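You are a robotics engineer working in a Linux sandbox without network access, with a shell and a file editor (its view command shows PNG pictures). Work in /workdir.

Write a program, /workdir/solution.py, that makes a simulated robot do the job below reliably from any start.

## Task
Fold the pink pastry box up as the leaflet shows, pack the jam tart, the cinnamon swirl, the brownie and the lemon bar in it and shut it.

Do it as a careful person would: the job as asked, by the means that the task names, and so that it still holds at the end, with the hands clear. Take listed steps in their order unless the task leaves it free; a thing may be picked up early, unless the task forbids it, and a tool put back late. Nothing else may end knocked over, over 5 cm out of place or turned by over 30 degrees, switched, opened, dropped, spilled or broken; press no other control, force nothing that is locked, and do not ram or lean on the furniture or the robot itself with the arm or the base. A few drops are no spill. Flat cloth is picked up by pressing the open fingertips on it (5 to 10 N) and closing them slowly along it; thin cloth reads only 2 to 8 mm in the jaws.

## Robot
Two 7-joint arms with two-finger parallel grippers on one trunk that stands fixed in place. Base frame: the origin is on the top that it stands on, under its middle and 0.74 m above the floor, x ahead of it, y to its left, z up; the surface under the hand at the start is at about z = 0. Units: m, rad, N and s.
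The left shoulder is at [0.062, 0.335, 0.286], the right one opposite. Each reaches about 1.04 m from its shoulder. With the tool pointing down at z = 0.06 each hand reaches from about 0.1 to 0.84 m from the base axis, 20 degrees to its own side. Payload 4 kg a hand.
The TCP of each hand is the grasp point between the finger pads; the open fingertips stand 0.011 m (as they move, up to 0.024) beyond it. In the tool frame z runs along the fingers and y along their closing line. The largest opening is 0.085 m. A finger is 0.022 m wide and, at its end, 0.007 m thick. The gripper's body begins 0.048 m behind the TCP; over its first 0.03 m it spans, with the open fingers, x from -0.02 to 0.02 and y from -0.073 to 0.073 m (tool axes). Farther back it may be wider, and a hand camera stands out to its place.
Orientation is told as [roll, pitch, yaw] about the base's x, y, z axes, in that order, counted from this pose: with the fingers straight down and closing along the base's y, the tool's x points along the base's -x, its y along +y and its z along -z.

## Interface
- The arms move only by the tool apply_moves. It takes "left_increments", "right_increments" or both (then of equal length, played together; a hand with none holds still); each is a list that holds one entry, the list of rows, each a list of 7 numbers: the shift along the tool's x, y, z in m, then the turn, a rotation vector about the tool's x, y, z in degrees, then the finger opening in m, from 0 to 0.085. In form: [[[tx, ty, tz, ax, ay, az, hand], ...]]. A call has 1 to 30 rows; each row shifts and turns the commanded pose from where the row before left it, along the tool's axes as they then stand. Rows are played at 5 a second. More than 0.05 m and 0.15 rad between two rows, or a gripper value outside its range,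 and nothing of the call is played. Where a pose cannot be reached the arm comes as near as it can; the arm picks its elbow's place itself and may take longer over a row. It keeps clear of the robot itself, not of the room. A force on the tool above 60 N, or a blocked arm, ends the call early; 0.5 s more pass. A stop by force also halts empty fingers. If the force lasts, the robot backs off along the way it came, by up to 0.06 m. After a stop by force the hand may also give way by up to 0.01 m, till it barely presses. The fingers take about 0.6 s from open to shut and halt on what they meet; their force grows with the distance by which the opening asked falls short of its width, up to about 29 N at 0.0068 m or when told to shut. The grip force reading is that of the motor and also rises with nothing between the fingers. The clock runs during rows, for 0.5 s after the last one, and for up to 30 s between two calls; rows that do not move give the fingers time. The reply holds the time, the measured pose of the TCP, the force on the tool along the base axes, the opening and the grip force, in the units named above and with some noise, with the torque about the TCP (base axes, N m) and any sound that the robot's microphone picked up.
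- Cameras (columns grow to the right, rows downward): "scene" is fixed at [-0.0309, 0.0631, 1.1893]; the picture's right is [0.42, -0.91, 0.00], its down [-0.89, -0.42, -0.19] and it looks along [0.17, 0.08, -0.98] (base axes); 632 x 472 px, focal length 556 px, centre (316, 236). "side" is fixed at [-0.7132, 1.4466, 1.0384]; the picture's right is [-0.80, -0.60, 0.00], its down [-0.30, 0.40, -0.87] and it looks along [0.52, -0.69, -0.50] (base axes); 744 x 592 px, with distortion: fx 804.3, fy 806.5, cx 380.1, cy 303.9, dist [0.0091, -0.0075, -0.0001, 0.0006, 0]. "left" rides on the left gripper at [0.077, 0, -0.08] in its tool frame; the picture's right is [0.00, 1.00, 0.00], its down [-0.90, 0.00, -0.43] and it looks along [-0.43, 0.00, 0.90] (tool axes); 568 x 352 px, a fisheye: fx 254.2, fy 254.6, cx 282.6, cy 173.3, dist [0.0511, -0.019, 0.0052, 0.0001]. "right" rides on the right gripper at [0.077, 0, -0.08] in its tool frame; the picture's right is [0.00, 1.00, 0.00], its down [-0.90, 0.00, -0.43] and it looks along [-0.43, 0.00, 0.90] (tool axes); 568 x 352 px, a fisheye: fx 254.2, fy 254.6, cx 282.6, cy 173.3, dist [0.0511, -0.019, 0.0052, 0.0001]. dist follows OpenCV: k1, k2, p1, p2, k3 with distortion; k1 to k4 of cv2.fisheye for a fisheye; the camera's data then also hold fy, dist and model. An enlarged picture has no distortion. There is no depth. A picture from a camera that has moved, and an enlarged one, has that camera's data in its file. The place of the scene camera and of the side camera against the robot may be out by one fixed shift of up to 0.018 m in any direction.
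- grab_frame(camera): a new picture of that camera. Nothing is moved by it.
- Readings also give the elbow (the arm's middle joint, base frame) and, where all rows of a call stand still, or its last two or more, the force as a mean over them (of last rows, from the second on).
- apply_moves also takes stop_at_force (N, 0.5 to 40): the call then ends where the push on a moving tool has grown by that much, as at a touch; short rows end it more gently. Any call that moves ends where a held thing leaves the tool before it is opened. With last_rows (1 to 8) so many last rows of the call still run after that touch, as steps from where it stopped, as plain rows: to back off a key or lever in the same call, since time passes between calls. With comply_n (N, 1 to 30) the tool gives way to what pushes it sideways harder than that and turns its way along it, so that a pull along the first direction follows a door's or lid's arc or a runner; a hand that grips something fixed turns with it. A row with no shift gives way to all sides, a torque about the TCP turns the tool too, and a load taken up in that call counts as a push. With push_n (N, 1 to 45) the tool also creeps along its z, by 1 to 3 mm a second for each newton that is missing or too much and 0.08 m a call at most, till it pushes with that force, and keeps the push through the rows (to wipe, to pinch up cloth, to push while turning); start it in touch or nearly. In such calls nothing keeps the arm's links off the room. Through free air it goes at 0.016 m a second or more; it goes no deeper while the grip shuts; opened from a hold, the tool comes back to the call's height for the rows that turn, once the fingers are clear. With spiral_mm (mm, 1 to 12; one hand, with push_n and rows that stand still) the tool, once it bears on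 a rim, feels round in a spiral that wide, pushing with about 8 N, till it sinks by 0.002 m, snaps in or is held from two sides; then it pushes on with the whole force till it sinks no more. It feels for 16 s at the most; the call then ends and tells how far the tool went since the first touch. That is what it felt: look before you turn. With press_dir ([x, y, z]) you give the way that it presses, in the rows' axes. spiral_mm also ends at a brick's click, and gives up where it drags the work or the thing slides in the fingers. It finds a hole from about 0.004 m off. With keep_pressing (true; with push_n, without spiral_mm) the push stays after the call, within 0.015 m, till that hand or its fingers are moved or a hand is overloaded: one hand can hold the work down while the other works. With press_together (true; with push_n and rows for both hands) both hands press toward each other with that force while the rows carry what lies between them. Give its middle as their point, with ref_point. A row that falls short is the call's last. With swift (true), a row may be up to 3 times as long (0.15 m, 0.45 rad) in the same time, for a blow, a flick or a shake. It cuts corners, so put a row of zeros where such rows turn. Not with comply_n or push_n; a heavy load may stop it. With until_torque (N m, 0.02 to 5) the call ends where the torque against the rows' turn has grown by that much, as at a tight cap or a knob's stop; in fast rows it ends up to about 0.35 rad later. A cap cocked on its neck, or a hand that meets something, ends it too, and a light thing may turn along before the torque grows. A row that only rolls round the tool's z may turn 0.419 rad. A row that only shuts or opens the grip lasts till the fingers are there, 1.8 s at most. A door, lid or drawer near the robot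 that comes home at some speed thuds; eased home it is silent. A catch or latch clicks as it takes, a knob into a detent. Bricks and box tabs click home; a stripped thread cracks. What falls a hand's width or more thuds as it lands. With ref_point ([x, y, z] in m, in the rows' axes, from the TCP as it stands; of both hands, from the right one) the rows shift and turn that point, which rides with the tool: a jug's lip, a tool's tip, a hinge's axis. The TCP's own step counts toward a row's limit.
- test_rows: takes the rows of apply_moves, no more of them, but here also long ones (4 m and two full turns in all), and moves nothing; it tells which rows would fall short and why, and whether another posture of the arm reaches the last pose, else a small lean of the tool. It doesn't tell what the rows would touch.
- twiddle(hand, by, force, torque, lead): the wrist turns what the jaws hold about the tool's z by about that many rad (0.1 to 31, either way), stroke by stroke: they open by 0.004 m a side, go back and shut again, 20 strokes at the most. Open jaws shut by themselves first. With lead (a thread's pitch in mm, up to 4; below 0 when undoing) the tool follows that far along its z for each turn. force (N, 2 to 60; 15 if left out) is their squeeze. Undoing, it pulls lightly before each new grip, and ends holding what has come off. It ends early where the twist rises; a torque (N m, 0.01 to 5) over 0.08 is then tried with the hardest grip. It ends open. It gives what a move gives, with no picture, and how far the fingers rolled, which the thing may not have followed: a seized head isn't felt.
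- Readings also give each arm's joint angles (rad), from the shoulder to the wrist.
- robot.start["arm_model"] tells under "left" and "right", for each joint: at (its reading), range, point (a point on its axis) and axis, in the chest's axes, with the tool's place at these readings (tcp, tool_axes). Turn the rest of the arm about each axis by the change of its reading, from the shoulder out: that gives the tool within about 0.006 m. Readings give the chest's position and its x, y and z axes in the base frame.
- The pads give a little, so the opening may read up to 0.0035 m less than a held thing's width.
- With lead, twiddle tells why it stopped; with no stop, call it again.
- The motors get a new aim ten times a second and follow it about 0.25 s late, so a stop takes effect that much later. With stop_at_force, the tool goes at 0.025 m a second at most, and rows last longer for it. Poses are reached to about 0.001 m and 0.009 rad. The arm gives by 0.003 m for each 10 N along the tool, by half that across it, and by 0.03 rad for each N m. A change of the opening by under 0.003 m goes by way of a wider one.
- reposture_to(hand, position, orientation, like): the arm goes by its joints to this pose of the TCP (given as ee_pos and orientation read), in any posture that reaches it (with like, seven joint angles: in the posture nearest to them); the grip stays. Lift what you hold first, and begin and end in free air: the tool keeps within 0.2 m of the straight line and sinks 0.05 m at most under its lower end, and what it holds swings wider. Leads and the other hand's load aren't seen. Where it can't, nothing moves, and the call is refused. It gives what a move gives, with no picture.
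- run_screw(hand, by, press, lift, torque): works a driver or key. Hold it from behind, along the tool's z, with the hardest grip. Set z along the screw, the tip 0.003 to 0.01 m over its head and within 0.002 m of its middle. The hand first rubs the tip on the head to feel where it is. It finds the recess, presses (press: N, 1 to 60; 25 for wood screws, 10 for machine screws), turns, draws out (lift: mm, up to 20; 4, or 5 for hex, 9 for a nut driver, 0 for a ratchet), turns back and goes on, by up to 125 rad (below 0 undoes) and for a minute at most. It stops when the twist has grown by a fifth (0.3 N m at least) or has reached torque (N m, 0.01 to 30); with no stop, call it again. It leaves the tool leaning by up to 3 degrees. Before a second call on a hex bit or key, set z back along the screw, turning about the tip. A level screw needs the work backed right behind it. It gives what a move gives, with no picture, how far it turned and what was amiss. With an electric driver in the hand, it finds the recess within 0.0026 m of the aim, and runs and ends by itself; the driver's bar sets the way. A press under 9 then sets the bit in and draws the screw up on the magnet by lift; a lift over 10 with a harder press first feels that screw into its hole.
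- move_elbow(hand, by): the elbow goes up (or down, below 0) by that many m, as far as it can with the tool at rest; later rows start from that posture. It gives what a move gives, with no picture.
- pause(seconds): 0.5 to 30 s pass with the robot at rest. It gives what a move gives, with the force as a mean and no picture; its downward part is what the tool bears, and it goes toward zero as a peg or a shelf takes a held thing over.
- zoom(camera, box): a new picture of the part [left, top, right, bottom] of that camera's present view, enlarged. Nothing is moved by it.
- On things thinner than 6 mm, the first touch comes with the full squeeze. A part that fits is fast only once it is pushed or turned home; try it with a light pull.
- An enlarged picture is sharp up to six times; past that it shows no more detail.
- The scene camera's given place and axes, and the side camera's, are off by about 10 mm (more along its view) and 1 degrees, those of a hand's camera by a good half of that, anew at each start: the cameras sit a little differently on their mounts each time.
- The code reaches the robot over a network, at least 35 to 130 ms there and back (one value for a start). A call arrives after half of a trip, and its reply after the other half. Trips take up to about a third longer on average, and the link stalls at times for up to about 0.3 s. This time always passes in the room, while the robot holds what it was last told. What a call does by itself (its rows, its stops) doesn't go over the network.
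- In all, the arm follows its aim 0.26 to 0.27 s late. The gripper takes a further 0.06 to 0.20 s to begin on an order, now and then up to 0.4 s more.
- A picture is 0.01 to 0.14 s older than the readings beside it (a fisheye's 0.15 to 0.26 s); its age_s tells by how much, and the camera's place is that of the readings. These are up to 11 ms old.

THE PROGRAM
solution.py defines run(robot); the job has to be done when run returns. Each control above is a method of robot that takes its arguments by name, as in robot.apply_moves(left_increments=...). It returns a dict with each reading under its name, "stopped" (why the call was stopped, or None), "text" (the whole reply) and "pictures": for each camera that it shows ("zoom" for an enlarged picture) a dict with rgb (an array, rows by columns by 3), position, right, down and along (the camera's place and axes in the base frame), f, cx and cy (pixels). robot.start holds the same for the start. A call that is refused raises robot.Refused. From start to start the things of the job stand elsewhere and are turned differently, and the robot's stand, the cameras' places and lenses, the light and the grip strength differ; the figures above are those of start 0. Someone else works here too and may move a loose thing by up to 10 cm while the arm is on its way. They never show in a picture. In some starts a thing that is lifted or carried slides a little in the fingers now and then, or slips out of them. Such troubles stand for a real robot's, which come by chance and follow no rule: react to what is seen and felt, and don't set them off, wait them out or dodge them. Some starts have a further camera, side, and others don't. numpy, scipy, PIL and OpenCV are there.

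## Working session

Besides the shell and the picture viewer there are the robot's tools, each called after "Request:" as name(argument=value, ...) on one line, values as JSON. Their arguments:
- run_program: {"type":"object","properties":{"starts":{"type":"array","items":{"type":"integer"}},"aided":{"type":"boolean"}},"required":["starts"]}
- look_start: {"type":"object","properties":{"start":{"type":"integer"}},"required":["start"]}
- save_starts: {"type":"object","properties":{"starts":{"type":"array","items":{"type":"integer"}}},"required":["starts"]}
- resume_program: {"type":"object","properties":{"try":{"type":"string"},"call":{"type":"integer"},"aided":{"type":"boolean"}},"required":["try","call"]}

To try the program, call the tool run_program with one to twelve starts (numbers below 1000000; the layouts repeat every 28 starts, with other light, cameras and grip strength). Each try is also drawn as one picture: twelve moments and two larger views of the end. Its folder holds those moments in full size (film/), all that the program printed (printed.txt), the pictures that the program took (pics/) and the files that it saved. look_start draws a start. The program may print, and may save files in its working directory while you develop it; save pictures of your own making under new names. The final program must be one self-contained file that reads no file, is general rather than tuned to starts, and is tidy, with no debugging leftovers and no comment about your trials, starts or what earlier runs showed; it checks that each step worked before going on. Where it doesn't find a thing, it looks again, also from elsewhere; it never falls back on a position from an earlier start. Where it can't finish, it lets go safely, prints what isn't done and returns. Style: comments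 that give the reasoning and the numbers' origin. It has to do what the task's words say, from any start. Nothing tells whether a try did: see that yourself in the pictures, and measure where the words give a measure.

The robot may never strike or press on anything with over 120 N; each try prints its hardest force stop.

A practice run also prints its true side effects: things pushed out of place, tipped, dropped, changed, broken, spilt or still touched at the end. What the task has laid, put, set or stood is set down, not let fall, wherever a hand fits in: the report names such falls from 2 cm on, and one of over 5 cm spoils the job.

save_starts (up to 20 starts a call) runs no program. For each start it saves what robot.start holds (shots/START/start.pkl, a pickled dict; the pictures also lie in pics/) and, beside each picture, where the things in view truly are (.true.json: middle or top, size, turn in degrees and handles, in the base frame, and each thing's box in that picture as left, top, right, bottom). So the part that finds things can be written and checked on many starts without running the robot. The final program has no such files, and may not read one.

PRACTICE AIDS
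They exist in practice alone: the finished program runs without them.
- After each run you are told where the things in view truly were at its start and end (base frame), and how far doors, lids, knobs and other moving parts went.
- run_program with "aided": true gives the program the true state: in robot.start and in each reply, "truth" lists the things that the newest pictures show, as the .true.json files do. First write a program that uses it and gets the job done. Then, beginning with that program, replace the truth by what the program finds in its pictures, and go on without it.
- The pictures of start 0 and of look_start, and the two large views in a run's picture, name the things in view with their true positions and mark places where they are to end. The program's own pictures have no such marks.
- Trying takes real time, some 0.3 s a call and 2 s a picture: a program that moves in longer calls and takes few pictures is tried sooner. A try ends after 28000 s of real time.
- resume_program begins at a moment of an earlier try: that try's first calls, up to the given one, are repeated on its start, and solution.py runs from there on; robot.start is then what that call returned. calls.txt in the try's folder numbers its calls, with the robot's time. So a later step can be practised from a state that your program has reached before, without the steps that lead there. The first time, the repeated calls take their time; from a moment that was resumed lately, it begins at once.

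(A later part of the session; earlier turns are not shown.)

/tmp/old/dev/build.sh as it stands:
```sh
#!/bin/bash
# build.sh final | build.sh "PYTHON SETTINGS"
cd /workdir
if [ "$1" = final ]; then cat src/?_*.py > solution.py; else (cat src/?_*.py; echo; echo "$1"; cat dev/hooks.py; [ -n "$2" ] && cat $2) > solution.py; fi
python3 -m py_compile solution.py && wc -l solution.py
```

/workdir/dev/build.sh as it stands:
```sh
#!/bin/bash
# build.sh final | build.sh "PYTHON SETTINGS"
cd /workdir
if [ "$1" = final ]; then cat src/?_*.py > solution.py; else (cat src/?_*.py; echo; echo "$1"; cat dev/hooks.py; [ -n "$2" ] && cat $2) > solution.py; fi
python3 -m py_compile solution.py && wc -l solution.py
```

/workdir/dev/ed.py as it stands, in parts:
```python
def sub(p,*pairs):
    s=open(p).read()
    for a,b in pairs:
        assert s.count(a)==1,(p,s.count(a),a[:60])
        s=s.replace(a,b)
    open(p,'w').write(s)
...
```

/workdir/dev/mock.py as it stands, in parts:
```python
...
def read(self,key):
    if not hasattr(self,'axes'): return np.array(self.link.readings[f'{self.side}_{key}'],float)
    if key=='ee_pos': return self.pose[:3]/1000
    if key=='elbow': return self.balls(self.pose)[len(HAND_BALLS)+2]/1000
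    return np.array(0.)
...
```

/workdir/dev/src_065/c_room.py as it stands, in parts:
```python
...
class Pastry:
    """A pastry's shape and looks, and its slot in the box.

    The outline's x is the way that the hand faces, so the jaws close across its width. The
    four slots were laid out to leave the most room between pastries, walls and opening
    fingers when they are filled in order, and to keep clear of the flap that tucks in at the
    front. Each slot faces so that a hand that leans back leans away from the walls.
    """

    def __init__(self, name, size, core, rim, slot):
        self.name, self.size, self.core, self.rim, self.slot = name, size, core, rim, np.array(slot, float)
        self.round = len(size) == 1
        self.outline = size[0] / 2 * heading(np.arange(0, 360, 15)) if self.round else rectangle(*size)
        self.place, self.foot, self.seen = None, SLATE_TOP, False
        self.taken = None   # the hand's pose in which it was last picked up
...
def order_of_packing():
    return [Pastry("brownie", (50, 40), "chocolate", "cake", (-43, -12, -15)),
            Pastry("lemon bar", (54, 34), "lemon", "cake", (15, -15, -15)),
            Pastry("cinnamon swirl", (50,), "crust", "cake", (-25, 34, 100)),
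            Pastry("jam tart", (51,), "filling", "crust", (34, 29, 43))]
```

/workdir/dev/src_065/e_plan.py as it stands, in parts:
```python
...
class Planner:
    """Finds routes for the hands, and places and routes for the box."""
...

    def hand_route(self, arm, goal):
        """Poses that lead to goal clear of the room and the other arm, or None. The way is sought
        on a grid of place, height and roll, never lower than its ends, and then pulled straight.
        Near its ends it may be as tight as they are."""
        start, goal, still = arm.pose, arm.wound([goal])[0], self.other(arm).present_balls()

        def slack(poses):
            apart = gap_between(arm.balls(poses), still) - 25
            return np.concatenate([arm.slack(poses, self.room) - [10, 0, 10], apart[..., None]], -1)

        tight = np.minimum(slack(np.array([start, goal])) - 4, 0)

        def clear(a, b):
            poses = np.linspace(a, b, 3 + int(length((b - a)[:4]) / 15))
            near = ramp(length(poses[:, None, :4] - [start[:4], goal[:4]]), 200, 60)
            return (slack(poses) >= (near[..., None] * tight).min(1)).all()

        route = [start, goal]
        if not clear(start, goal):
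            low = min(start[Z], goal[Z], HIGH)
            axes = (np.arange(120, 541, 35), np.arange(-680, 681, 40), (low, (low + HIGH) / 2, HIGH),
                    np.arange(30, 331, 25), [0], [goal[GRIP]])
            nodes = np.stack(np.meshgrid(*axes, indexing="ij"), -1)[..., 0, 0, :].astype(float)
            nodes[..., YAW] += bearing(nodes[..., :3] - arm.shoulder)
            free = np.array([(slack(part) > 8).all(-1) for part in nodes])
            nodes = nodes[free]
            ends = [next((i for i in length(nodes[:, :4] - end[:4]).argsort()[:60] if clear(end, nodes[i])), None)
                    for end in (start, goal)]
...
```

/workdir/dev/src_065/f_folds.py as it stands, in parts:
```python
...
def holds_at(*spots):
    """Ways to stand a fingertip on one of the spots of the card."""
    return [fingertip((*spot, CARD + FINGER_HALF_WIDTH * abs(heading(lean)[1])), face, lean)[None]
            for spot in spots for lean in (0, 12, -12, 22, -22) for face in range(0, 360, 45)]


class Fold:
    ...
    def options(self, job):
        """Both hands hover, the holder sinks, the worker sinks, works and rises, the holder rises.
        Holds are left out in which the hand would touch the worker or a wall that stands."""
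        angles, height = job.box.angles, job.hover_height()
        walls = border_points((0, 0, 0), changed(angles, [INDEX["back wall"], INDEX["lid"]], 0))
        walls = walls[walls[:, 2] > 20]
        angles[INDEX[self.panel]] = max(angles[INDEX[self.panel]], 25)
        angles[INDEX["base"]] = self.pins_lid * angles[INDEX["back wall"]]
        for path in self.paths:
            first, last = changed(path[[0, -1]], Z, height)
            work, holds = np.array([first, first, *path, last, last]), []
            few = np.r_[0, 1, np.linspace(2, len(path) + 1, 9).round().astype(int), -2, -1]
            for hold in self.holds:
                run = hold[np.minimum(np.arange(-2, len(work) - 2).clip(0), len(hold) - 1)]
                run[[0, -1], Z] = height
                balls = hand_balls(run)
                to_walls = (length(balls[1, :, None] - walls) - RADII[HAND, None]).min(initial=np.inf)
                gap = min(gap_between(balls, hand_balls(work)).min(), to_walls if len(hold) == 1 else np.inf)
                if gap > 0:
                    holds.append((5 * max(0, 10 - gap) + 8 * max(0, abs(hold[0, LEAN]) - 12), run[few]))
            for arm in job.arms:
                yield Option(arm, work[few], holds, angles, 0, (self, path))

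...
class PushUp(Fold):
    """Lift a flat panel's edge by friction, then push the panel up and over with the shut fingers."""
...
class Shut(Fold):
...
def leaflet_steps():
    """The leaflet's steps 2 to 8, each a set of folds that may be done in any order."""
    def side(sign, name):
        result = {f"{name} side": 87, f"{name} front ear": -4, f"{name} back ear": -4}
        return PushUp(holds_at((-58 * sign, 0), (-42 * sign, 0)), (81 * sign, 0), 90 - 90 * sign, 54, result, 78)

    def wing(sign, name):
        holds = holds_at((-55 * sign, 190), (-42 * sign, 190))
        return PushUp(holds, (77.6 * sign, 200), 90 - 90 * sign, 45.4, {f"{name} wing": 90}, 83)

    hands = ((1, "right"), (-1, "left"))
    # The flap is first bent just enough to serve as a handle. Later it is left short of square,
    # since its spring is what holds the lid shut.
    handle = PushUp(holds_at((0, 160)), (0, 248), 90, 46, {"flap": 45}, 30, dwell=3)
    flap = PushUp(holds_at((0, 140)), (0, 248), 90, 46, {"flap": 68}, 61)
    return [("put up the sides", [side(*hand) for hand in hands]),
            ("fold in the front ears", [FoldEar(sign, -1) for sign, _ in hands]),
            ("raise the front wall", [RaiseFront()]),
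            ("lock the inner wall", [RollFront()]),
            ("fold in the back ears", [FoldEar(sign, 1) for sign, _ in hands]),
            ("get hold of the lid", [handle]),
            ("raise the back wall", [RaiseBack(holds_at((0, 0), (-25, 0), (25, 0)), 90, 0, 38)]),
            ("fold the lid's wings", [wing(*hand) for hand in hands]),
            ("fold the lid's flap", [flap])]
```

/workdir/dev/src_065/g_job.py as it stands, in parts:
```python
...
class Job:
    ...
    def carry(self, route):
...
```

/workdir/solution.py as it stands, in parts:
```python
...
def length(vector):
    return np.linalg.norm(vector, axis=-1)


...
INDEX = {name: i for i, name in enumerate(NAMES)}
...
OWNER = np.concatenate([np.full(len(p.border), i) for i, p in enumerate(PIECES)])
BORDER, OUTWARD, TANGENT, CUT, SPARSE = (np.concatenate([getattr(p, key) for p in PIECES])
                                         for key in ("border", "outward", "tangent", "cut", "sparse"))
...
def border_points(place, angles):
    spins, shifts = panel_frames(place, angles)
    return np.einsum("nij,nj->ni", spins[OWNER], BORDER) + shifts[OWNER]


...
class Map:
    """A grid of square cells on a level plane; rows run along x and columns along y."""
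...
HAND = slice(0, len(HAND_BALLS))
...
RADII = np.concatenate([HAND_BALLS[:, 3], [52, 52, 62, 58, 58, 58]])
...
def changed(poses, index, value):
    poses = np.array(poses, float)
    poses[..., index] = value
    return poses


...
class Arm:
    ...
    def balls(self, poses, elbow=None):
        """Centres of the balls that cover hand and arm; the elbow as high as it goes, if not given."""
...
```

```bash
cd /workdir && for d in runs/064_* runs/061_* runs/060_*; do echo "-- $d"; sed -n "/== fold the lid's wings/,/== pack/p" $d/log.txt | grep -E "choose.*stay|INSPECT" | sed -E 's/err \[[^]]*\]//; s/\[[0-9]+ #[0-9]+\]//; s/(Rs|Ls|Rfe|Lfe|F|T|I|Rbe|Lbe)=-?[0-9]+ //g; s/ +/ /g; s/\] \[ ?[0-9.]+ +-?[0-9.]+ +-?[0-9. ]+\] -> stay.*/]/' | paste -sd' ' | cut -c1-420; done
```

```text
-- runs/064_start206
 choose left wing l [360. 0.] hold [ 55. 185. 90. 12.]  INSPECT r | B=16 Fl=40 |   choose right wing r [180. 0.] hold [-47. 190. 0. 12.]  INSPECT l | B=16 Fl=40 |   choose flap r [270. 0.] hold [ -5. 140. 0. 12.]  INSPECT l | B=16 Fl=69 | 
-- runs/064_start234
 choose right wing r [180. 0.] hold [-55. 185. 90. 12.]  INSPECT l | B=17 Fl=38 |   choose left wing l [360. 0.] hold [ 47. 190. 180. 12.]  INSPECT r | B=17 Lw=88 Fl=38 |   choose flap r [270. 0.] hold [ -3.5 136.5 45. 12. ]  INSPECT l | B=17 Lw=88 Fl=69 | 
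-- runs/064_start240
 choose left wing r [360. 0.] hold [ 55. 185. 90. 12.]  INSPECT r | B=13 Fl=42 |   choose right wing r [180. 0.] hold [-47. 190. 0. 12.]  INSPECT l | B=13 Rw=88 Fl=42 |   choose flap r [270. 0.] hold [ -5. 140. 0. 12.]  INSPECT l | B=13 Rw=88 Fl=70 | 
-- runs/064_start241
 choose right wing l [360. 0.] hold [-61.4 183.6 45. 22. ]  INSPECT l | B=11 Fl=45 |   choose left wing r [360. 0.] hold [ 47. 190. 180. 12.]  INSPECT l | B=11 Fl=45 |   choose flap r [270. 0.] hold [ -5. 140. 0. 12.]  INSPECT l | B=10 Fl=72 | 
-- runs/064_start242
 choose left wing l [360. 0.] hold [ 55. 195. 270. 12.]  INSPECT r | B=15 Fl=40 |   choose right wing r [180. 0.] hold [-47. 190. 0. 12.]  INSPECT l | B=15 Fl=40 |   choose flap r [270. 0.] hold [ -5. 140. 0. 12.]  INSPECT l | B=15 Fl=67 | 
-- runs/064_start245
 choose left wing r [360. 0.] hold [ 55. 185. 90. 12.]  INSPECT r | B=14 Fl=41 |   choose right wing r [180. 0.] hold [-47. 190. 0. 12.]  INSPECT l | B=14 Fl=41 |   choose flap r [270. 0.] hold [ -5. 140. 0. 12.]  INSPECT l | B=14 Fl=70 | 
-- runs/064_start246
 choose left wing r [360. 0.] hold [ 58.5 193.5 225. 12. ]  INSPECT l | B=16 Lw=88 Fl=38 |   choose right wing l [180. 0.] hold [-47. 190. 0. 12.]  INSPECT r | B=17 Lw=88 Fl=38 |   choose flap l [270. 0.] hold [ -0. 135. 90. 12.]  INSPECT r | B=18 Lw=88 Fl=70 | 
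-- runs/064_start248
 choose right wing l [180. 0.] hold [-42. 185. 90. 12.]  INSPECT r | B=15 Fl=40 |   choose left wing r [360. 0.] hold [ 47. 190. 180. 12.]  INSPECT l | B=15 Lw=88 Fl=40 |   choose flap l [270. 0.] hold [ 3.5 136.5 135. 12. ]  INSPECT r | B=16 Lw=88 Fl=68 | 
-- runs/064_start249
 choose right wing r [180. 0.] hold [-55. 185. 90. 12.]  INSPECT l | B=12 Fl=42 |   choose left wing l [360. 0.] hold [ 47. 190. 180. 12.]  INSPECT r | B=12 Fl=42 |   choose flap l [270. 0.] hold [ -5. 140. 0. 12.]  INSPECT r | B=12 Fl=67 | 
-- runs/064_start250
 choose left wing r [360. 0.] hold [ 55. 185. 270. -12.]  INSPECT l | B=13 Lw=87 Fl=42 |   choose right wing l [180. 0.] hold [-47. 190. 0. 12.]  INSPECT r | B=13 Lw=87 Fl=42 |   choose flap r [270. 0.] hold [ 3.5 136.5 135. 12. ]  INSPECT l | B=13 Lw=87 Fl=70 | 
-- runs/064_start251
 choose left wing r [360. 0.] hold [ 55. 185. 270. -12.]  INSPECT l | B=14 Fl=41 |   choose right wing r [180. 0.] hold [-47. 190. 0. 12.]  INSPECT l | B=14 Fl=41 |   choose flap r [270. 0.] hold [ -5. 140. 0. 12.]  INSPECT l | B=14 Fl=66 | 
-- runs/061_start169
 choose right wing r [180. 0.] hold [-55. 185. 90. 12.]  INSPECT l | B=15 Fl=40 |   choose left wing l [360. 0.] hold [ 47. 190. 180. 12.]  INSPECT r | B=15 Fl=40 |   choose flap r [270. 0.] hold [ -5. 140. 180. -12.]  INSPECT l | B=15 Fl=67 | 
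-- runs/061_start174
 choose left wing l [360. 0.] hold [ 58.5 186.5 135. 12. ]  INSPECT r | B=13 Fl=42 |   choose right wing r [180. 0.] hold [-47. 190. 0. 12.]  INSPECT l | B=13 Fl=42 |   choose flap r [270. 0.] hold [ -5. 140. 0. 12.]  INSPECT l | B=13 Fl=69 | 
-- runs/061_start180
 choose right wing l [180. 0.] hold [-58.5 186.5 45. 12. ]  INSPECT r | B=14 Fl=41 |   choose left wing r [360. 0.] hold [ 47. 190. 180. 12.]  INSPECT l | B=14 Fl=41 |   choose flap l [270. 0.] hold [ -3.5 136.5 45. 12. ]  INSPECT r | B=14 Fl=69 | 
-- runs/061_start188
 choose left wing r [360. 0.] hold [ 55. 185. 90. 12.]  INSPECT l | B=14 Fl=41 |   choose right wing r [180. 0.] hold [-47. 190. 0. 12.]  INSPECT l | B=14 Fl=41 |   choose flap r [270. 0.] hold [ -5. 140. 0. 12.]  INSPECT l | B=14 Fl=69 | 
-- runs/060_start115
 choose right wing r [180. 0.] hold [-55. 185. 90. 12.]  INSPECT l | B=11 Fl=44 |   choose left wing l [360. 0.] hold [ 47. 190. 180. 12.]  INSPECT r | B=11 Fl=44 |   choose flap l [270. 0.] hold [ -3.5 136.5 45. 12. ]  INSPECT r | B=11 Fl=66 | 
-- runs/060_start119
 choose right wing r [180. 0.] hold [-55. 195. 90. -12.]  INSPECT l | B=14 Fl=41 |   choose left wing l [360. 0.] hold [ 47. 190. 180. 12.]  INSPECT r | B=14 Lw=87 Fl=41 |   choose flap l [270. 0.] hold [ -3.5 136.5 45. 12. ]  INSPECT r | B=14 Lw=87 Fl=68 | 
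-- runs/060_start145
 choose left wing r [360. 0.] hold [ 60. 190. 180. 12.]  INSPECT l | B=15 Fl=40 |   choose right wing l [180. 0.] hold [-47. 190. 0. 12.]  INSPECT r | B=15 Lw=88 Fl=40 |   choose flap r [270. 0.] hold [ -5. 140. 0. 12.]  INSPECT l | B=15 Lw=88 Fl=69 | 
-- runs/060_start149
 choose left wing l [360. 0.] hold [ 55. 185. 270. -12.]  INSPECT r | B=14 Fl=41 |   choose right wing l [180. 0.] hold [-42. 185. 90. 12.]  INSPECT r | B=14 Fl=41 |   choose flap l [270. 0.] hold [ -5. 140. 0. 12.]  INSPECT r | B=14 Fl=70 | 
-- runs/060_start152
 choose right wing l [180. 0.] hold [-58.5 186.5 45. 12. ]  INSPECT r | B=12 Rw=88 Fl=44 |   choose left wing r [360. 0.] hold [ 47. 190. 180. 12.]  INSPECT l | B=12 Rw=88 Fl=44 |   choose flap l [270. 0.] hold [ -3.5 136.5 45. 12. ]  INSPECT r | B=12 Rw=88 Fl=71 | 
-- runs/060_start153
 choose left wing l [360. 0.] hold [ 58.5 193.5 225. 12. ]  INSPECT r | B=14 Fl=41 |   choose right wing r [180. 0.] hold [-47. 190. 0. 12.]  INSPECT l | B=14 Fl=41 |   choose flap r [270. 0.] hold [ -5. 140. 0. 12.]  INSPECT l | B=14 Fl=68 | 
-- runs/060_start159
 choose right wing l [180. 0.] hold [-58.5 186.5 45. 12. ]  INSPECT r | B=14 Fl=41 |   choose left wing r [360. 0.] hold [ 47. 190. 180. 12.]  INSPECT l | B=14 Fl=41 |   choose flap l [270. 0.] hold [ -3.5 136.5 45. 12. ]  INSPECT r | B=14 Fl=68 | 
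-- runs/060_start163
 choose right wing l [180. 0.] hold [-55. 185. 90. 12.]  INSPECT r | B=13 Fl=42 |   choose left wing r [360. 0.] hold [ 47. 190. 180. 12.]  INSPECT l | B=13 Lw=88 Fl=42 |   choose flap l [270. 0.] hold [ -0. 135. 90. 12.]  INSPECT r | B=13 Lw=88 Fl=69 | 
```

```bash
cd /workdir && cat dev/ed.py && cat > /tmp/e.py <<'E'
exec(open('/workdir/dev/ed.py').read())
sub('/workdir/src/f_folds.py',
('''        Holds are left out in which the hand would touch the worker or a wall that stands."""''',
 '''        Holds are left out in which the hand would touch the worker or a wall that stands. From
        the lid's wings, which a touch would splay, it keeps as far again as it may be misplaced."""'''),
('''                to_walls = (length(balls[1, :, None] - walls) - RADII[HAND, None]).min(initial=np.inf)
''','''                to_walls = (length(balls[1, :, None] - walls) - RADII[HAND, None]).min(initial=np.inf)
                to_walls -= 5 * self.pins_lid
'''),
('''        holds = holds_at((-55 * sign, 190), (-42 * sign, 190))
        return PushUp(holds, (77.6 * sign, 200), 90 - 90 * sign, 45.4, {f"{name} wing": 90}, 83)

    hands = ((1, "right"), (-1, "left"))
''','''        # A wing has 3.4 mm of play to the side wall, so below 86 degrees its edge would land on that.
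        holds = holds_at(*[(-u * sign, 190) for u in (55, 39, 32)])
        return PushUp(holds, (77.6 * sign, 200), 90 - 90 * sign, 45.4, {f"{name} wing": 92}, 87)

    hands = ((1, "right"), (-1, "left"))
    wings = [wing(*hand) for hand in hands]
'''),
('''            ("fold the lid's wings", [wing(*hand) for hand in hands]),
            ("fold the lid's flap", [flap])]''','''            ("fold the lid's wings", list(wings)),
            ("fold the lid's flap", [flap]),
            ("square up the wings, if they have given way", wings)]'''))
sub('/workdir/src/c_room.py',
('(-43, -12, -15)','(-40, -12, -15)'),('(15, -15, -15)','(18, -15, -15)'),('(-25, 34, 100)','(-22, 34, 100)'),('(34, 29, 43)','(37, 29, 48)'),
('''fingers when they are filled in order, and to keep clear of the flap that tucks in at the
    front. Each slot''','''fingers when they are filled in order, and to keep clear of the lid's flap and wings, which
    tuck in. Each slot'''))
sub('/workdir/src/e_plan.py',
('''    def hand_route(self, arm, goal):
''','''    def ways_past_lid(self, start, goal):
        """Ways with one bend, the shortest first, on which no part of a pastry passes over the lid.
        If it fell on a wing or the flap, it would bend them and land on its side."""
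        lid = border_points(self.box.place, self.box.angles)[SPARSE & (OWNER >= INDEX["lid"]), :2]
        bends = (start + goal)[:2] / 2 + Map((-300, -300), (301, 301), 30).xy.reshape(-1, 2)
        first, second = (length(bends - end[:2]) for end in (start, goal))
        for i in np.argsort(first + second):
            bend = changed(start + (goal - start) * first[i] / (first[i] + second[i] + 1), [X, Y], bends[i])
            if length(np.linspace([start, goal], bend, 20)[..., None, :2] - lid).min() > 35:
                yield [start, bend, goal]

    def hand_route(self, arm, goal):
'''),
('''        route = [start, goal]
        if not clear(start, goal):
''','''        ways = itertools.chain(self.ways_past_lid(start, goal) if arm.load else [], [[start, goal]])
        route = next((way for way in ways if all(map(clear, way, way[1:]))), None)
        if route is None:
'''))
E
python3 /tmp/e.py && dev/build.sh final && awk 'length>120' solution.py; cat dev/mock.py; cat dev/mockall.sh; nproc
```

```text
def sub(p,*pairs):
    s=open(p).read()
    for a,b in pairs:
        assert s.count(a)==1,(p,s.count(a),a[:60])
        s=s.replace(a,b)
    open(p,'w').write(s)
def between(p,a,b,new):
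    s=open(p).read();i=s.index(a);j=s.index(b,i) if b else len(s)
    open(p,'w').write(s[:i]+new+s[j:])
2172 solution.py
# kinematic dry run of the planning: python3 dev/mock.py [-v] starts...
import pickle,sys,time,glob,json,os
_dir=os.getcwd()
exec(compile("".join(open(f).read() for f in sorted(glob.glob('src/?_*.py'))),'/workdir/solution.py','exec'))
np.set_printoptions(precision=0,suppress=True,linewidth=200)
ROOMS=pickle.load(open('dev/rooms0.pkl','rb'))
VERB='-v' in sys.argv
class Bot:
    class Refused(Exception): pass
S={}
def setup(job,s):
    r=ROOMS[s];G=Room.GRID;room=job.room
    corners=cv2.boxPoints(cv2.minAreaRect(G.xy[r['free']].astype('f4')))
    table=G.drawn([corners])>0
    a,b=sorted(corners[np.argsort(corners[:,0])[2:]],key=lambda c:c[1])
    wx=545 if s in(9,10,23) else 595 if s in(11,26,27) else 645
    room.obstacles['wall']=(wx-G.xy[...,0],np.inf);table&=G.xy[...,0]<wx
    room.obstacles['near edge']=(G.xy[...,0]+70+WALL,CARD)
    hole=ndimage.binary_opening(table&~r['free']&(G.xy[...,0]>200)&(G.xy[...,1]>-100),np.ones((16,16)))
    hole=ndimage.binary_dilation(hole,iterations=3)&~r['free']
    room.set_clutter((hole|~table)&(G.xy[...,0]>=90))
    room.move_slate(r['slate']);job.box.expect_place(r['box'],1)
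    for p in job.pastries: p.place=r['pastries'][p.name].copy();p.seen=True
def read(self,key):
    if not hasattr(self,'axes'): return np.array(self.link.readings[f'{self.side}_{key}'],float)
    if key=='ee_pos': return self.pose[:3]/1000
    if key=='elbow': return self.balls(self.pose)[len(HAND_BALLS)+2]/1000
    return np.array(0.)
_sync=Arm.sync
def sync(self):
    if not hasattr(self,'axes'): _sync(self)
def play(self,path,push=None,**o):
    job=S['job'];P=np.array(path);S['rows']+=len(P);S['calls']+=1+(len(P)-1)//30
    span=length(self.to_wrist(P));roll=self.roll(P)
    if span.min()<245 or span.max()>735 or roll.min()<5 or roll.max()>355:
        raise Trouble(f'MOCK short {self.side} span {span.min():.0f} {span.max():.0f} roll {roll.min():.0f} {roll.max():.0f} {P[-1]}')
    B=self.balls(P);oth=job.planner.other(self).present_balls()
    g=gap_between(B,oth).min()
    if g<-12: S['warn'].append(f'{S["tag"]}: arms {g:.0f}')
    for kind,gap in job.room.gaps(B):
        m=(gap-RADII)[...,slice(None) if kind in('wall','clutter') else HAND].min()
        if m<-3 and kind!='slate': S['warn'].append(f'{S["tag"]}: {kind} {m:.0f}')
    self.pose=P[-1].copy();self.axes=tool_axes(self.pose);return True
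def touch_down(self,h): self.pose[Z]+=h-self.tip()[2]
def jaws(self): return self.pose[GRIP]+4 if self.pose[GRIP]>20 else 2.
def press(self,f,keep=False):
    if keep and self.tip()[2]<14: touch_down(self,CARD+11*abs(np.sin(np.radians(self.pose[LEAN]))))
    elif keep: self.pose[Z]-=5
Arm.read,Arm.sync,Arm.play,Arm.touch_down,Arm.jaws,Arm.press=read,sync,play,touch_down,jaws,press
Arm.feel=lambda self,shift,f:self.play([self.pose+np.append(shift,[0,0,0])])
PushUp.lift_edge=lambda *a:None
Link.clicks=property(lambda s:time.time(),lambda s,v:None)
Arm.rehearse=lambda *a:None
Arm.straighten=lambda *a,**k:None
Link.wait=lambda *a:None
Job.view=lambda s,a:S.__setitem__('pics',S['pics']+1)
Tracker.explain=lambda *a,**k:True
Tracker.spread=lambda *a:0
def locate(self,views,centre,radius,foot,**k):
    S['w']=self.size[-1];self.seen=True;self.foot=foot
    if foot==CARD: self.place=centre.copy()
    return True
Pastry.locate=locate
def measure(self,views):
    if S.get('shoved') is not None: self.move_slate(S.pop('shoved'))
    return True
Room.measure_slate=measure
_shove=Planner.shove
def shove(self,origin):
    arm,poses=_shove(self,origin);d=self.room.slate[:2]-poses[0,:2];t=poses[-1,GRIP]/2-5
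    S['shoved']=self.room.slate+np.append(t*d/length(d),0)
    print('   shove',arm.side,poses[0],poses[-1,GRIP],local(poses[0,:2],self.room.slate),local(poses[0,:2],self.box.place),self.off_slate(border_points(self.box.place,self.box.angles)))
    return arm,poses
Planner.shove=shove
_rescue=Job.rescue
def rescue(self,p):
    print('   rescue',p.name,p.place,self.surroundings(p).into_the_open()[1:]);_rescue(self,p)
Job.rescue=rescue
_choose=Planner.choose
def choose(self,options):
    t=time.time();o,h,route=_choose(self,options)
    S['tag']=o.tag[0].panel if isinstance(o.tag,tuple) else 'take'
    if len(route)>1: S['moves']+=1
    if VERB: print('  ',S['tag'],o.arm.side[0],o.poses[1][3:5],None if h is None else h[1][[0,1,3,4]],route[0],route[-1] if len(route)>1 else 'stay',f'{time.time()-t:.1f}s')
    return o,h,route
Planner.choose=choose
if os.path.exists('dev/mock_extra.py'): exec(open('dev/mock_extra.py').read())
def one(s):
    r=Bot();r.start=pickle.load(open(f'shots/{s}/start.pkl','rb'))
    job=Job(r);S.update(job=job,rows=0,calls=0,pics=0,moves=0,warn=[],tag='survey',w=0)
    def survey():
        setup(job,s)
        for side,x,y,yaw in job.SURVEY:
            a=job.arms[list(SHOULDERS).index(side)];a.pose=np.array([x,y,HIGH,yaw,0,0.]);a.axes=tool_axes(a.pose)
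    job.survey=survey
    t=time.time();print(f'--- {s}',end=' ' if not VERB else '\n');job.run()
    print('   ',{k:S[k] for k in('rows','calls','pics','moves')},f'{time.time()-t:.0f}s',sorted(set(S["warn"]))[:9],flush=True)
if __name__=='__main__':
    for s in [int(a) for a in sys.argv[1:] if a[0]!='-'] or range(28): one(s)
#!/bin/bash
cd /workdir
OMP_NUM_THREADS=1 python3 dev/mock.py $(seq 0 2 27) > /tmp/m0.txt 2>&1 &
OMP_NUM_THREADS=1 python3 dev/mock.py $(seq 1 2 27) > /tmp/m1.txt 2>&1
wait
cat /tmp/m0.txt /tmp/m1.txt | tr '\n' ' ' | sed -E "s/--- /\n/g; s/The box is folded, packed and shut./OK/g; s/'rows': [0-9]+, 'calls': [0-9]+, 'pics': [0-9]+, //g; s/ +/ /g; s/shove[^]]*\][^]]*\][^]]*\] [-0-9.]*/shove/g; s/rescue[^)]*\)[^)]*\)\)/rescue/g" | sort -n | cut -c1-260
2
```

```bash
cd /workdir && cat > /tmp/e.py <<'E'
exec(open('/workdir/dev/ed.py').read())
sub('/workdir/src/e_plan.py',
('''        bends = (start + goal)[:2] / 2 + Map((-300, -300), (301, 301), 30).xy.reshape(-1, 2)
        first, second = (length(bends - end[:2]) for end in (start, goal))
        for i in np.argsort(first + second):
''','''        bends = Map((170, -680), (541, 681), 30).xy.reshape(-1, 2)
        first, second = (length(bends - end[:2]) for end in (start, goal))
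        for i in np.argsort(first + second)[:250]:
'''))
E
python3 /tmp/e.py; cat dev/mock_extra.py; cat >> dev/mock_extra.py <<'E'
_hr=Planner.hand_route
def hr(self,arm,goal):
    t=time.time();r=_hr(self,arm,goal)
    if arm.load and r is not None:
        P=np.vstack([arm.pose,r]);lid=border_points(self.box.place,self.box.angles)[OWNER>=INDEX["lid"],:2]
        d=lambda P:min(length(np.linspace(a,b,30)[:,None,:2]-lid).min() for a,b in zip(P,P[1:]))
        if d(P[[0,-1]])<35 or d(P)<33 or P[:,2].max()>P[0,2]+5 or time.time()-t>1.5: print(f" carry[{d(P[[0,-1]]):.0f}>{d(P):.0f} +{length(np.diff(P[:,:2],axis=0)).sum()-length((P[0]-P[-1])[:2]):.0f} z{P[:,2].max():.0f} {time.time()-t:.0f}s]",end='')
    return r
Planner.hand_route=hr
E
sed -i 's/cut -c1-260/cut -c1-330/' dev/mockall.sh; (time dev/mockall.sh) > /tmp/mockall.txt 2>&1; cat /tmp/mockall.txt
```

```text
_leg=Planner.leg
def leg(self,route):
    r=_leg(self,route);S['grip']=r[1];S['legs']=S.get('legs',0)+1;return r
Planner.leg=leg
_go=Arm.go
def go(self,*poses,**k):
    if sys._getframe(1).f_code.co_name=='carry' and len(poses)>0 and S.get('grip') is not None:
        job=S['job'];g=S['grip'];P=np.array([self.pose]+self.line(poses,k.get('step',48)))
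        t=np.arange(0,len(P)-0.99,0.2);P=np.stack([np.interp(t,range(len(P)),c) for c in P.T],-1)
        yaw=P[:,YAW]-g[YAW];pl=np.c_[P[:,:2]-turned(g[:2],yaw),yaw]
        pts=placed(border_points((0,0,0),job.box.angles)[CUT|(OWNER==0)],pl[:,None])
        G={kind:gap.min(1) for kind,gap in job.room.gaps(pts) if kind in('slate','clutter')}
        for kind,v in G.items():
            if v.min()<12 and v.min()<v[0]-1: S['warn'].append(f'{S["tag"]}: card-{kind} {v.min():.0f}')
    return _go(self,*poses,**k)
Arm.go=go
Still running in the background as job /tmp/bash_jobs.1000/bf4f2516cb9b (pid 3627).
```

```bash
cat /tmp/mockall.txt
```

```text
0 OK {'moves': 9} 33s [] 
1 OK {'moves': 9} 52s [] 
2 carry[3>38 +72 z153 0s] carry[1>35 +43 z153 0s] carry[4>4 +0 z153 0s] carry[1>1 +0 z153 0s]OK {'moves': 10} 95s [] 
3 carry[31>36 +0 z153 0s]OK {'moves': 6} 29s [] 
4 OK {'moves': 6} 43s ['right side: card-slate 11'] 
5 carry[2>46 +51 z153 0s] carry[1>42 +28 z153 0s] carry[1>35 +25 z153 0s] carry[19>38 +4 z153 0s]OK {'moves': 8} 57s [] 
6 shove carry[13>35 +7 z153 0s] carry[17>42 +8 z153 0s] carry[23>43 +3 z153 0s]OK {'moves': 7} 45s [] 
7 OK {'moves': 5} 43s [] 
8 OK {'moves': 6} 51s [] 
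9 shove OK {'moves': 9} 104s ['left front ear: card-clutter 0', 'left front ear: card-slate 5', 'left side: card-slate 11', 'right front ear: card-clutter 10'] 
10 rescue OK {'moves': 11} 51s [] 
11 OK {'moves': 8} 37s [] 
12 OK {'moves': 3} 25s [] 
13 OK {'moves': 8} 77s [] 
14 OK {'moves': 5} 45s [] 
15 shove carry[30>38 +1 z153 0s]OK {'moves': 9} 65s [] 
16 OK {'moves': 10} 87s [] 
17 carry[3>38 +76 z153 0s] carry[0>42 +26 z153 0s] carry[1>39 +26 z153 0s] carry[2>43 +34 z153 0s]OK {'moves': 11} 65s [] 
18 OK {'moves': 8} 93s [] 
19 carry[23>42 +3 z153 0s]OK {'moves': 7} 39s [] 
20 OK {'moves': 6} 41s [] 
21 OK {'moves': 9} 76s [] 
22 OK {'moves': 6} 35s [] 
23 OK {'moves': 8} 74s [] 
24 carry[2>2 +-0 z153 0s] carry[3>3 +3 z153 1s] carry[1>40 +77 z153 0s] carry[2>46 +73 z153 0s]OK {'moves': 9} 119s [] 
25 OK {'moves': 9} 78s [] 
26 carry[3>37 +11 z153 0s] carry[2>38 +19 z153 0s] carry[1>55 +72 z153 0s] carry[14>38 +4 z153 0s]OK {'moves': 10} 57s [] 
27 rescue OK {'moves': 8} 65s [] 

real	14m21.583s
user	26m57.244s
sys	0m22.261s
```

```bash
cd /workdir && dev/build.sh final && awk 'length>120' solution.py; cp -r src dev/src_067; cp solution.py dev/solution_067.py
```

```text
2172 solution.py
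```

Request:
run_program(starts=[282,285,297,304,306,284,289,286,290,295,303,307])

```text
start 282: the program ran to its end; ended at 1306 s after 570 calls; force stops 0; side effects: none; picture: runs/067_start282/film.png
truly, at the start (base frame, m): pink pastry box middle [0.302, -0.317, 0.001], turned -97.0 degrees; jam tart middle [0.162, -0.609, 0.017], turned -85.0 degrees; pink pastry box inside top [0.303, -0.317, 0.002], turned -97.0 degrees; cinnamon swirl middle [0.174, -0.692, 0.017], turned -45.0 degrees; brownie middle [0.256, -0.602, 0.017], turned -77.0 degrees; lemon bar middle [0.266, -0.684, 0.017], turned -165.0 degrees; serving slate middle [0.214, -0.646, 0.004], turned -85.0 degrees; pastry box leaflet middle [0.472, 0.173, 0.133], turned -88.0 degrees; pink pastry box left side middle [0.314, -0.21, 0.001], turned to -0.0 degrees (shut 90.0, open 0.0); pink pastry box left back ear middle [0.407, -0.221, 0.001], turned to 0.0 degrees (shut 90.0, open 0.0); pink pastry box left front ear middle [0.221, -0.199, 0.001], turned to -0.0 degrees (shut 90.0, open 0.0); pink pastry box left lid wing middle [0.5, -0.242, 0.001], turned to 0.0 degrees (shut 90.0, open 0.0); pink pastry box back wall middle [0.395, -0.328, 0.001], turned to -0.0 degrees (shut 90.0, open 0.0); pink pastry box front wall middle [0.208, -0.306, 0.001], turned to -0.0 degrees (shut 90.0, open 0.0)
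truly, at the end (base frame, m): pink pastry box middle [0.195, -0.151, 0.001], turned -95.0 degrees; jam tart middle [0.22, -0.194, 0.011], turned 49.0 degrees; pink pastry box inside top [0.196, -0.152, 0.002], turned -95.0 degrees; cinnamon swirl middle [0.23, -0.133, 0.011], turned 140.0 degrees; brownie middle [0.188, -0.11, 0.011], turned -111.0 degrees; lemon bar middle [0.179, -0.167, 0.011], turned 69.0 degrees; pink pastry box wall top middle [0.13, -0.146, 0.055], turned to 88.8 degrees (shut 90.0, open 0.0); pink pastry box lid flap middle [0.137, -0.146, 0.032], turned to 87.4 degrees (shut 90.0, open 0.0); pink pastry box front wall middle [0.128, -0.145, 0.028], turned to 89.5 degrees (shut 90.0, open 0.0); pink pastry box inner wall middle [0.133, -0.146, 0.029], turned to 90.4 degrees (shut 90.0, open 0.0); pink pastry box lid middle [0.201, -0.152, 0.055], turned to 92.4 degrees (shut 90.0, open 0.0); pink pastry box left front ear middle [0.135, -0.094, 0.028], turned to 89.6 degrees (shut 90.0, open 0.0); pink pastry box back wall middle [0.263, -0.157, 0.028], turned to 87.8 degrees (shut 90.0, open 0.0); pink pastry box right back ear middle [0.255, -0.209, 0.028], turned to 89.5 degrees (shut 90.0, open 0.0); pink pastry box right lid wing middle [0.191, -0.228, 0.034], turned to 92.2 degrees (shut 90.0, open 0.0); pink pastry box right side middle [0.188, -0.232, 0.028], turned to 90.0 degrees (shut 90.0, open 0.0)
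truly, parts that move: pink pastry box left side turns from 90 (shut) to 0 (open) degrees: -0 at the start, -0 to 145.8 on the way, 90.1 at the end; pink pastry box left back ear turns from 90 (shut) to 0 (open) degrees: 0 at the start, -18.4 to 148.5 on the way, 89.5 at the end; pink pastry box left front ear turns from 90 (shut) to 0 (open) degrees: -0 at the start, -18.5 to 145.2 on the way, 89.6 at the end; pink pastry box left lid wing turns from 90 (shut) to 0 (open) degrees: 0 at the start, 0 to 151.8 on the way, 88.9 at the end; pink pastry box back wall turns from 90 (shut) to 0 (open) degrees: -0 at the start, -0.3 to 90.5 on the way, 87.8 at the end; pink pastry box front wall turns from 90 (shut) to 0 (open) degrees: -0 at the start, -0.1 to 90.6 on the way, 89.5 at the end; pink pastry box right side turns from 90 (shut) to 0 (open) degrees: -0 at the start, -0 to 143.5 on the way, 90 at the end; pink pastry box wall top turns from 90 (shut) to 0 (open) degrees: -0 at the start, -0 to 102.4 on the way, 88.8 at the end
The box is folded, packed and shut.

start 285: the program ran to its end; ended at 1195 s after 544 calls; force stops 0; side effects: none; picture: runs/067_start285/film.png
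truly, at the start (base frame, m): pink pastry box middle [0.15, 0.088, 0.001], turned -96.0 degrees; jam tart middle [0.218, -0.304, 0.017], turned -82.0 degrees; pink pastry box inside top [0.152, 0.088, 0.002], turned -96.0 degrees; cinnamon swirl middle [0.233, -0.387, 0.017], turned -42.0 degrees; brownie middle [0.311, -0.294, 0.017], turned -74.0 degrees; lemon bar middle [0.324, -0.376, 0.017], turned -162.0 degrees; pink pastry box lid flap middle [0.42, 0.059, 0.001], turned to 0.0 degrees (shut 90.0, open 0.0); pink pastry box right lid wing middle [0.327, -0.03, 0.001], turned to 0.0 degrees (shut 90.0, open 0.0); pink pastry box lid middle [0.334, 0.068, 0.001], turned to 0.0 degrees (shut 90.0, open 0.0); pink pastry box left lid wing middle [0.348, 0.165, 0.001], turned to 0.0 degrees (shut 90.0, open 0.0); serving slate middle [0.271, -0.34, 0.004], turned -82.0 degrees; pink pastry box right back ear middle [0.232, -0.029, 0.001], turned to 0.0 degrees (shut 90.0, open 0.0); pink pastry box back wall middle [0.244, 0.078, 0.001], turned to -0.0 degrees (shut 90.0, open 0.0)
truly, at the end (base frame, m): pink pastry box middle [0.476, -0.065, 0.001], turned -176.0 degrees; jam tart middle [0.44, -0.097, 0.011], turned -90.0 degrees; pink pastry box inside top [0.476, -0.066, 0.002], turned -176.0 degrees; cinnamon swirl middle [0.498, -0.095, 0.011], turned -37.0 degrees; brownie middle [0.515, -0.05, 0.011], turned 169.0 degrees; lemon bar middle [0.461, -0.048, 0.011], turned 169.0 degrees; pink pastry box wall top middle [0.471, 0.0, 0.055], turned to 88.4 degrees (shut 90.0, open 0.0); pink pastry box front wall middle [0.471, 0.002, 0.028], turned to 89.5 degrees (shut 90.0, open 0.0); pink pastry box lid flap middle [0.472, -0.006, 0.031], turned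 to 87.2 degrees (shut 90.0, open 0.0); pink pastry box inner wall middle [0.471, -0.003, 0.029], turned to 90.8 degrees (shut 90.0, open 0.0); pink pastry box left front ear middle [0.523, 0.004, 0.028], turned to 89.6 degrees (shut 90.0, open 0.0); pink pastry box right front ear middle [0.42, -0.004, 0.028], turned to 89.6 degrees (shut 90.0, open 0.0); pink pastry box lid middle [0.476, -0.07, 0.054], turned to 92.7 degrees (shut 90.0, open 0.0); pink pastry box right lid wing middle [0.399, -0.072, 0.034], turned to 92.3 degrees (shut 90.0, open 0.0); pink pastry box right side middle [0.395, -0.07, 0.028], turned to 89.9 degrees (shut 90.0, open 0.0); pink pastry box right back ear middle [0.428, -0.133, 0.028], turned to 89.5 degrees (shut 90.0, open 0.0)
truly, parts that move: pink pastry box lid flap turns from 90 (shut) to 0 (open) degrees: 0 at the start, -1.9 to 118.7 on the way, 87.2 at the end; pink pastry box right lid wing turns from 90 (shut) to 0 (open) degrees: 0 at the start, 0 to 156.1 on the way, 92.3 at the end; pink pastry box lid turns from 90 (shut) to 0 (open) degrees: 0 at the start, -0.8 to 92.7 on the way, 92.7 at the end; pink pastry box left lid wing turns from 90 (shut) to 0 (open) degrees: 0 at the start, 0 to 149.5 on the way, 88.4 at the end; pink pastry box right back ear turns from 90 (shut) to 0 (open) degrees: 0 at the start, -20.3 to 153.5 on the way, 89.5 at the end; pink pastry box back wall turns from 90 (shut) to 0 (open) degrees: -0 at the start, -0.4 to 90.5 on the way, 87.8 at the end; pink pastry box left back ear turns from 90 (shut) to 0 (open) degrees: 0 at the start, -25 to 151.2 on the way, 89.5 at the end; pink pastry box left side turns from 90 (shut) to 0 (open) degrees: -0 at the start, -0 to 148.1 on the way, 89.4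 at the end
The box is folded, packed and shut.

start 297: the program ran to its end; ended at 1179 s after 526 calls; force stops 0; side effects: none; picture: runs/067_start297/film.png
truly, at the start (base frame, m): pink pastry box middle [0.14, 0.027, 0.001], turned -99.0 degrees; jam tart middle [0.331, -0.2, 0.017], turned -135.0 degrees; pink pastry box inside top [0.141, 0.027, 0.002], turned -99.0 degrees; cinnamon swirl middle [0.274, -0.262, 0.017], turned -95.0 degrees; brownie middle [0.395, -0.269, 0.017], turned -127.0 degrees; lemon bar middle [0.338, -0.328, 0.017], turned 145.0 degrees; pink pastry box lid flap middle [0.407, -0.016, 0.001], turned to 0.0 degrees (shut 90.0, open 0.0); pink pastry box right lid wing middle [0.31, -0.1, 0.001], turned to 0.0 degrees (shut 90.0, open 0.0); pink pastry box lid middle [0.322, -0.002, 0.001], turned to 0.0 degrees (shut 90.0, open 0.0); pink pastry box left lid wing middle [0.341, 0.094, 0.001], turned to 0.0 degrees (shut 90.0, open 0.0); serving slate middle [0.335, -0.264, 0.004], turned -135.0 degrees; pink pastry box back wall middle [0.233, 0.012, 0.001], turned to -0.0 degrees (shut 90.0, open 0.0); pink pastry box right back ear middle [0.215, -0.094, 0.001], turned to 0.0 degrees (shut 90.0, open 0.0); pink pastry box left back ear middle [0.249, 0.119, 0.001], turned to 0.0 degrees (shut 90.0, open 0.0)
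truly, at the end (base frame, m): pink pastry box middle [0.22, -0.026, 0.001], turned -61.0 degrees; jam tart middle [0.27, -0.045, 0.011], turned 33.0 degrees; pink pastry box inside top [0.221, -0.026, 0.002], turned -61.0 degrees; cinnamon swirl middle [0.241, 0.011, 0.011], turned -57.0 degrees; brownie middle [0.188, 0.0, 0.011], turned -75.0 degrees; lemon bar middle [0.219, -0.052, 0.011], turned -75.0 degrees; pink pastry box wall top middle [0.164, -0.058, 0.055], turned to 89.9 degrees (shut 90.0, open 0.0); pink pastry box front wall middle [0.162, -0.059, 0.028], turned to 89.5 degrees (shut 90.0, open 0.0); pink pastry box inner wall middle [0.166, -0.057, 0.028], turned to 89.3 degrees (shut 90.0, open 0.0); pink pastry box lid flap middle [0.169, -0.055, 0.029], turned to 86.3 degrees (shut 90.0, open 0.0); pink pastry box lid middle [0.225, -0.024, 0.053], turned to 93.6 degrees (shut 90.0, open 0.0); pink pastry box left front ear middle [0.138, -0.013, 0.028], turned to 89.6 degrees (shut 90.0, open 0.0); pink pastry box right lid wing middle [0.26, -0.092, 0.033], turned to 91.8 degrees (shut 90.0, open 0.0); pink pastry box right side middle [0.26, -0.097, 0.028], turned to 89.5 degrees (shut 90.0, open 0.0); pink pastry box right back ear middle [0.303, -0.04, 0.028], turned to 89.5 degrees (shut 90.0, open 0.0); pink pastry box back wall middle [0.28, 0.007, 0.028], turned to 87.9 degrees (shut 90.0, open 0.0)
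truly, parts that move: pink pastry box lid flap turns from 90 (shut) to 0 (open) degrees: 0 at the start, -1.8 to 116.5 on the way, 86.3 at the end; pink pastry box right lid wing turns from 90 (shut) to 0 (open) degrees: 0 at the start, 0 to 155.3 on the way, 91.8 at the end; pink pastry box lid turns from 90 (shut) to 0 (open) degrees: 0 at the start, -0.7 to 93.6 on the way, 93.6 at the end; pink pastry box left lid wing turns from 90 (shut) to 0 (open) degrees: 0 at the start, 0 to 155.8 on the way, 91.6 at the end; pink pastry box back wall turns from 90 (shut) to 0 (open) degrees: -0 at the start, -0.1 to 90.5 on the way, 87.9 at the end; pink pastry box right back ear turns from 90 (shut) to 0 (open) degrees: 0 at the start, -19.9 to 150.7 on the way, 89.5 at the end; pink pastry box left back ear turns from 90 (shut) to 0 (open) degrees: 0 at the start, -13.4 to 150.6 on the way, 89.5 at the end; pink pastry box left side turns from 90 (shut) to 0 (open) degrees: -0 at the start, -0 to 144.4 on the way, 89.8 at the end
The box is folded, packed and shut.

start 304: the program ran to its end; ended at 1248 s after 559 calls; force stops 0; side effects: none; picture: runs/067_start304/film.png
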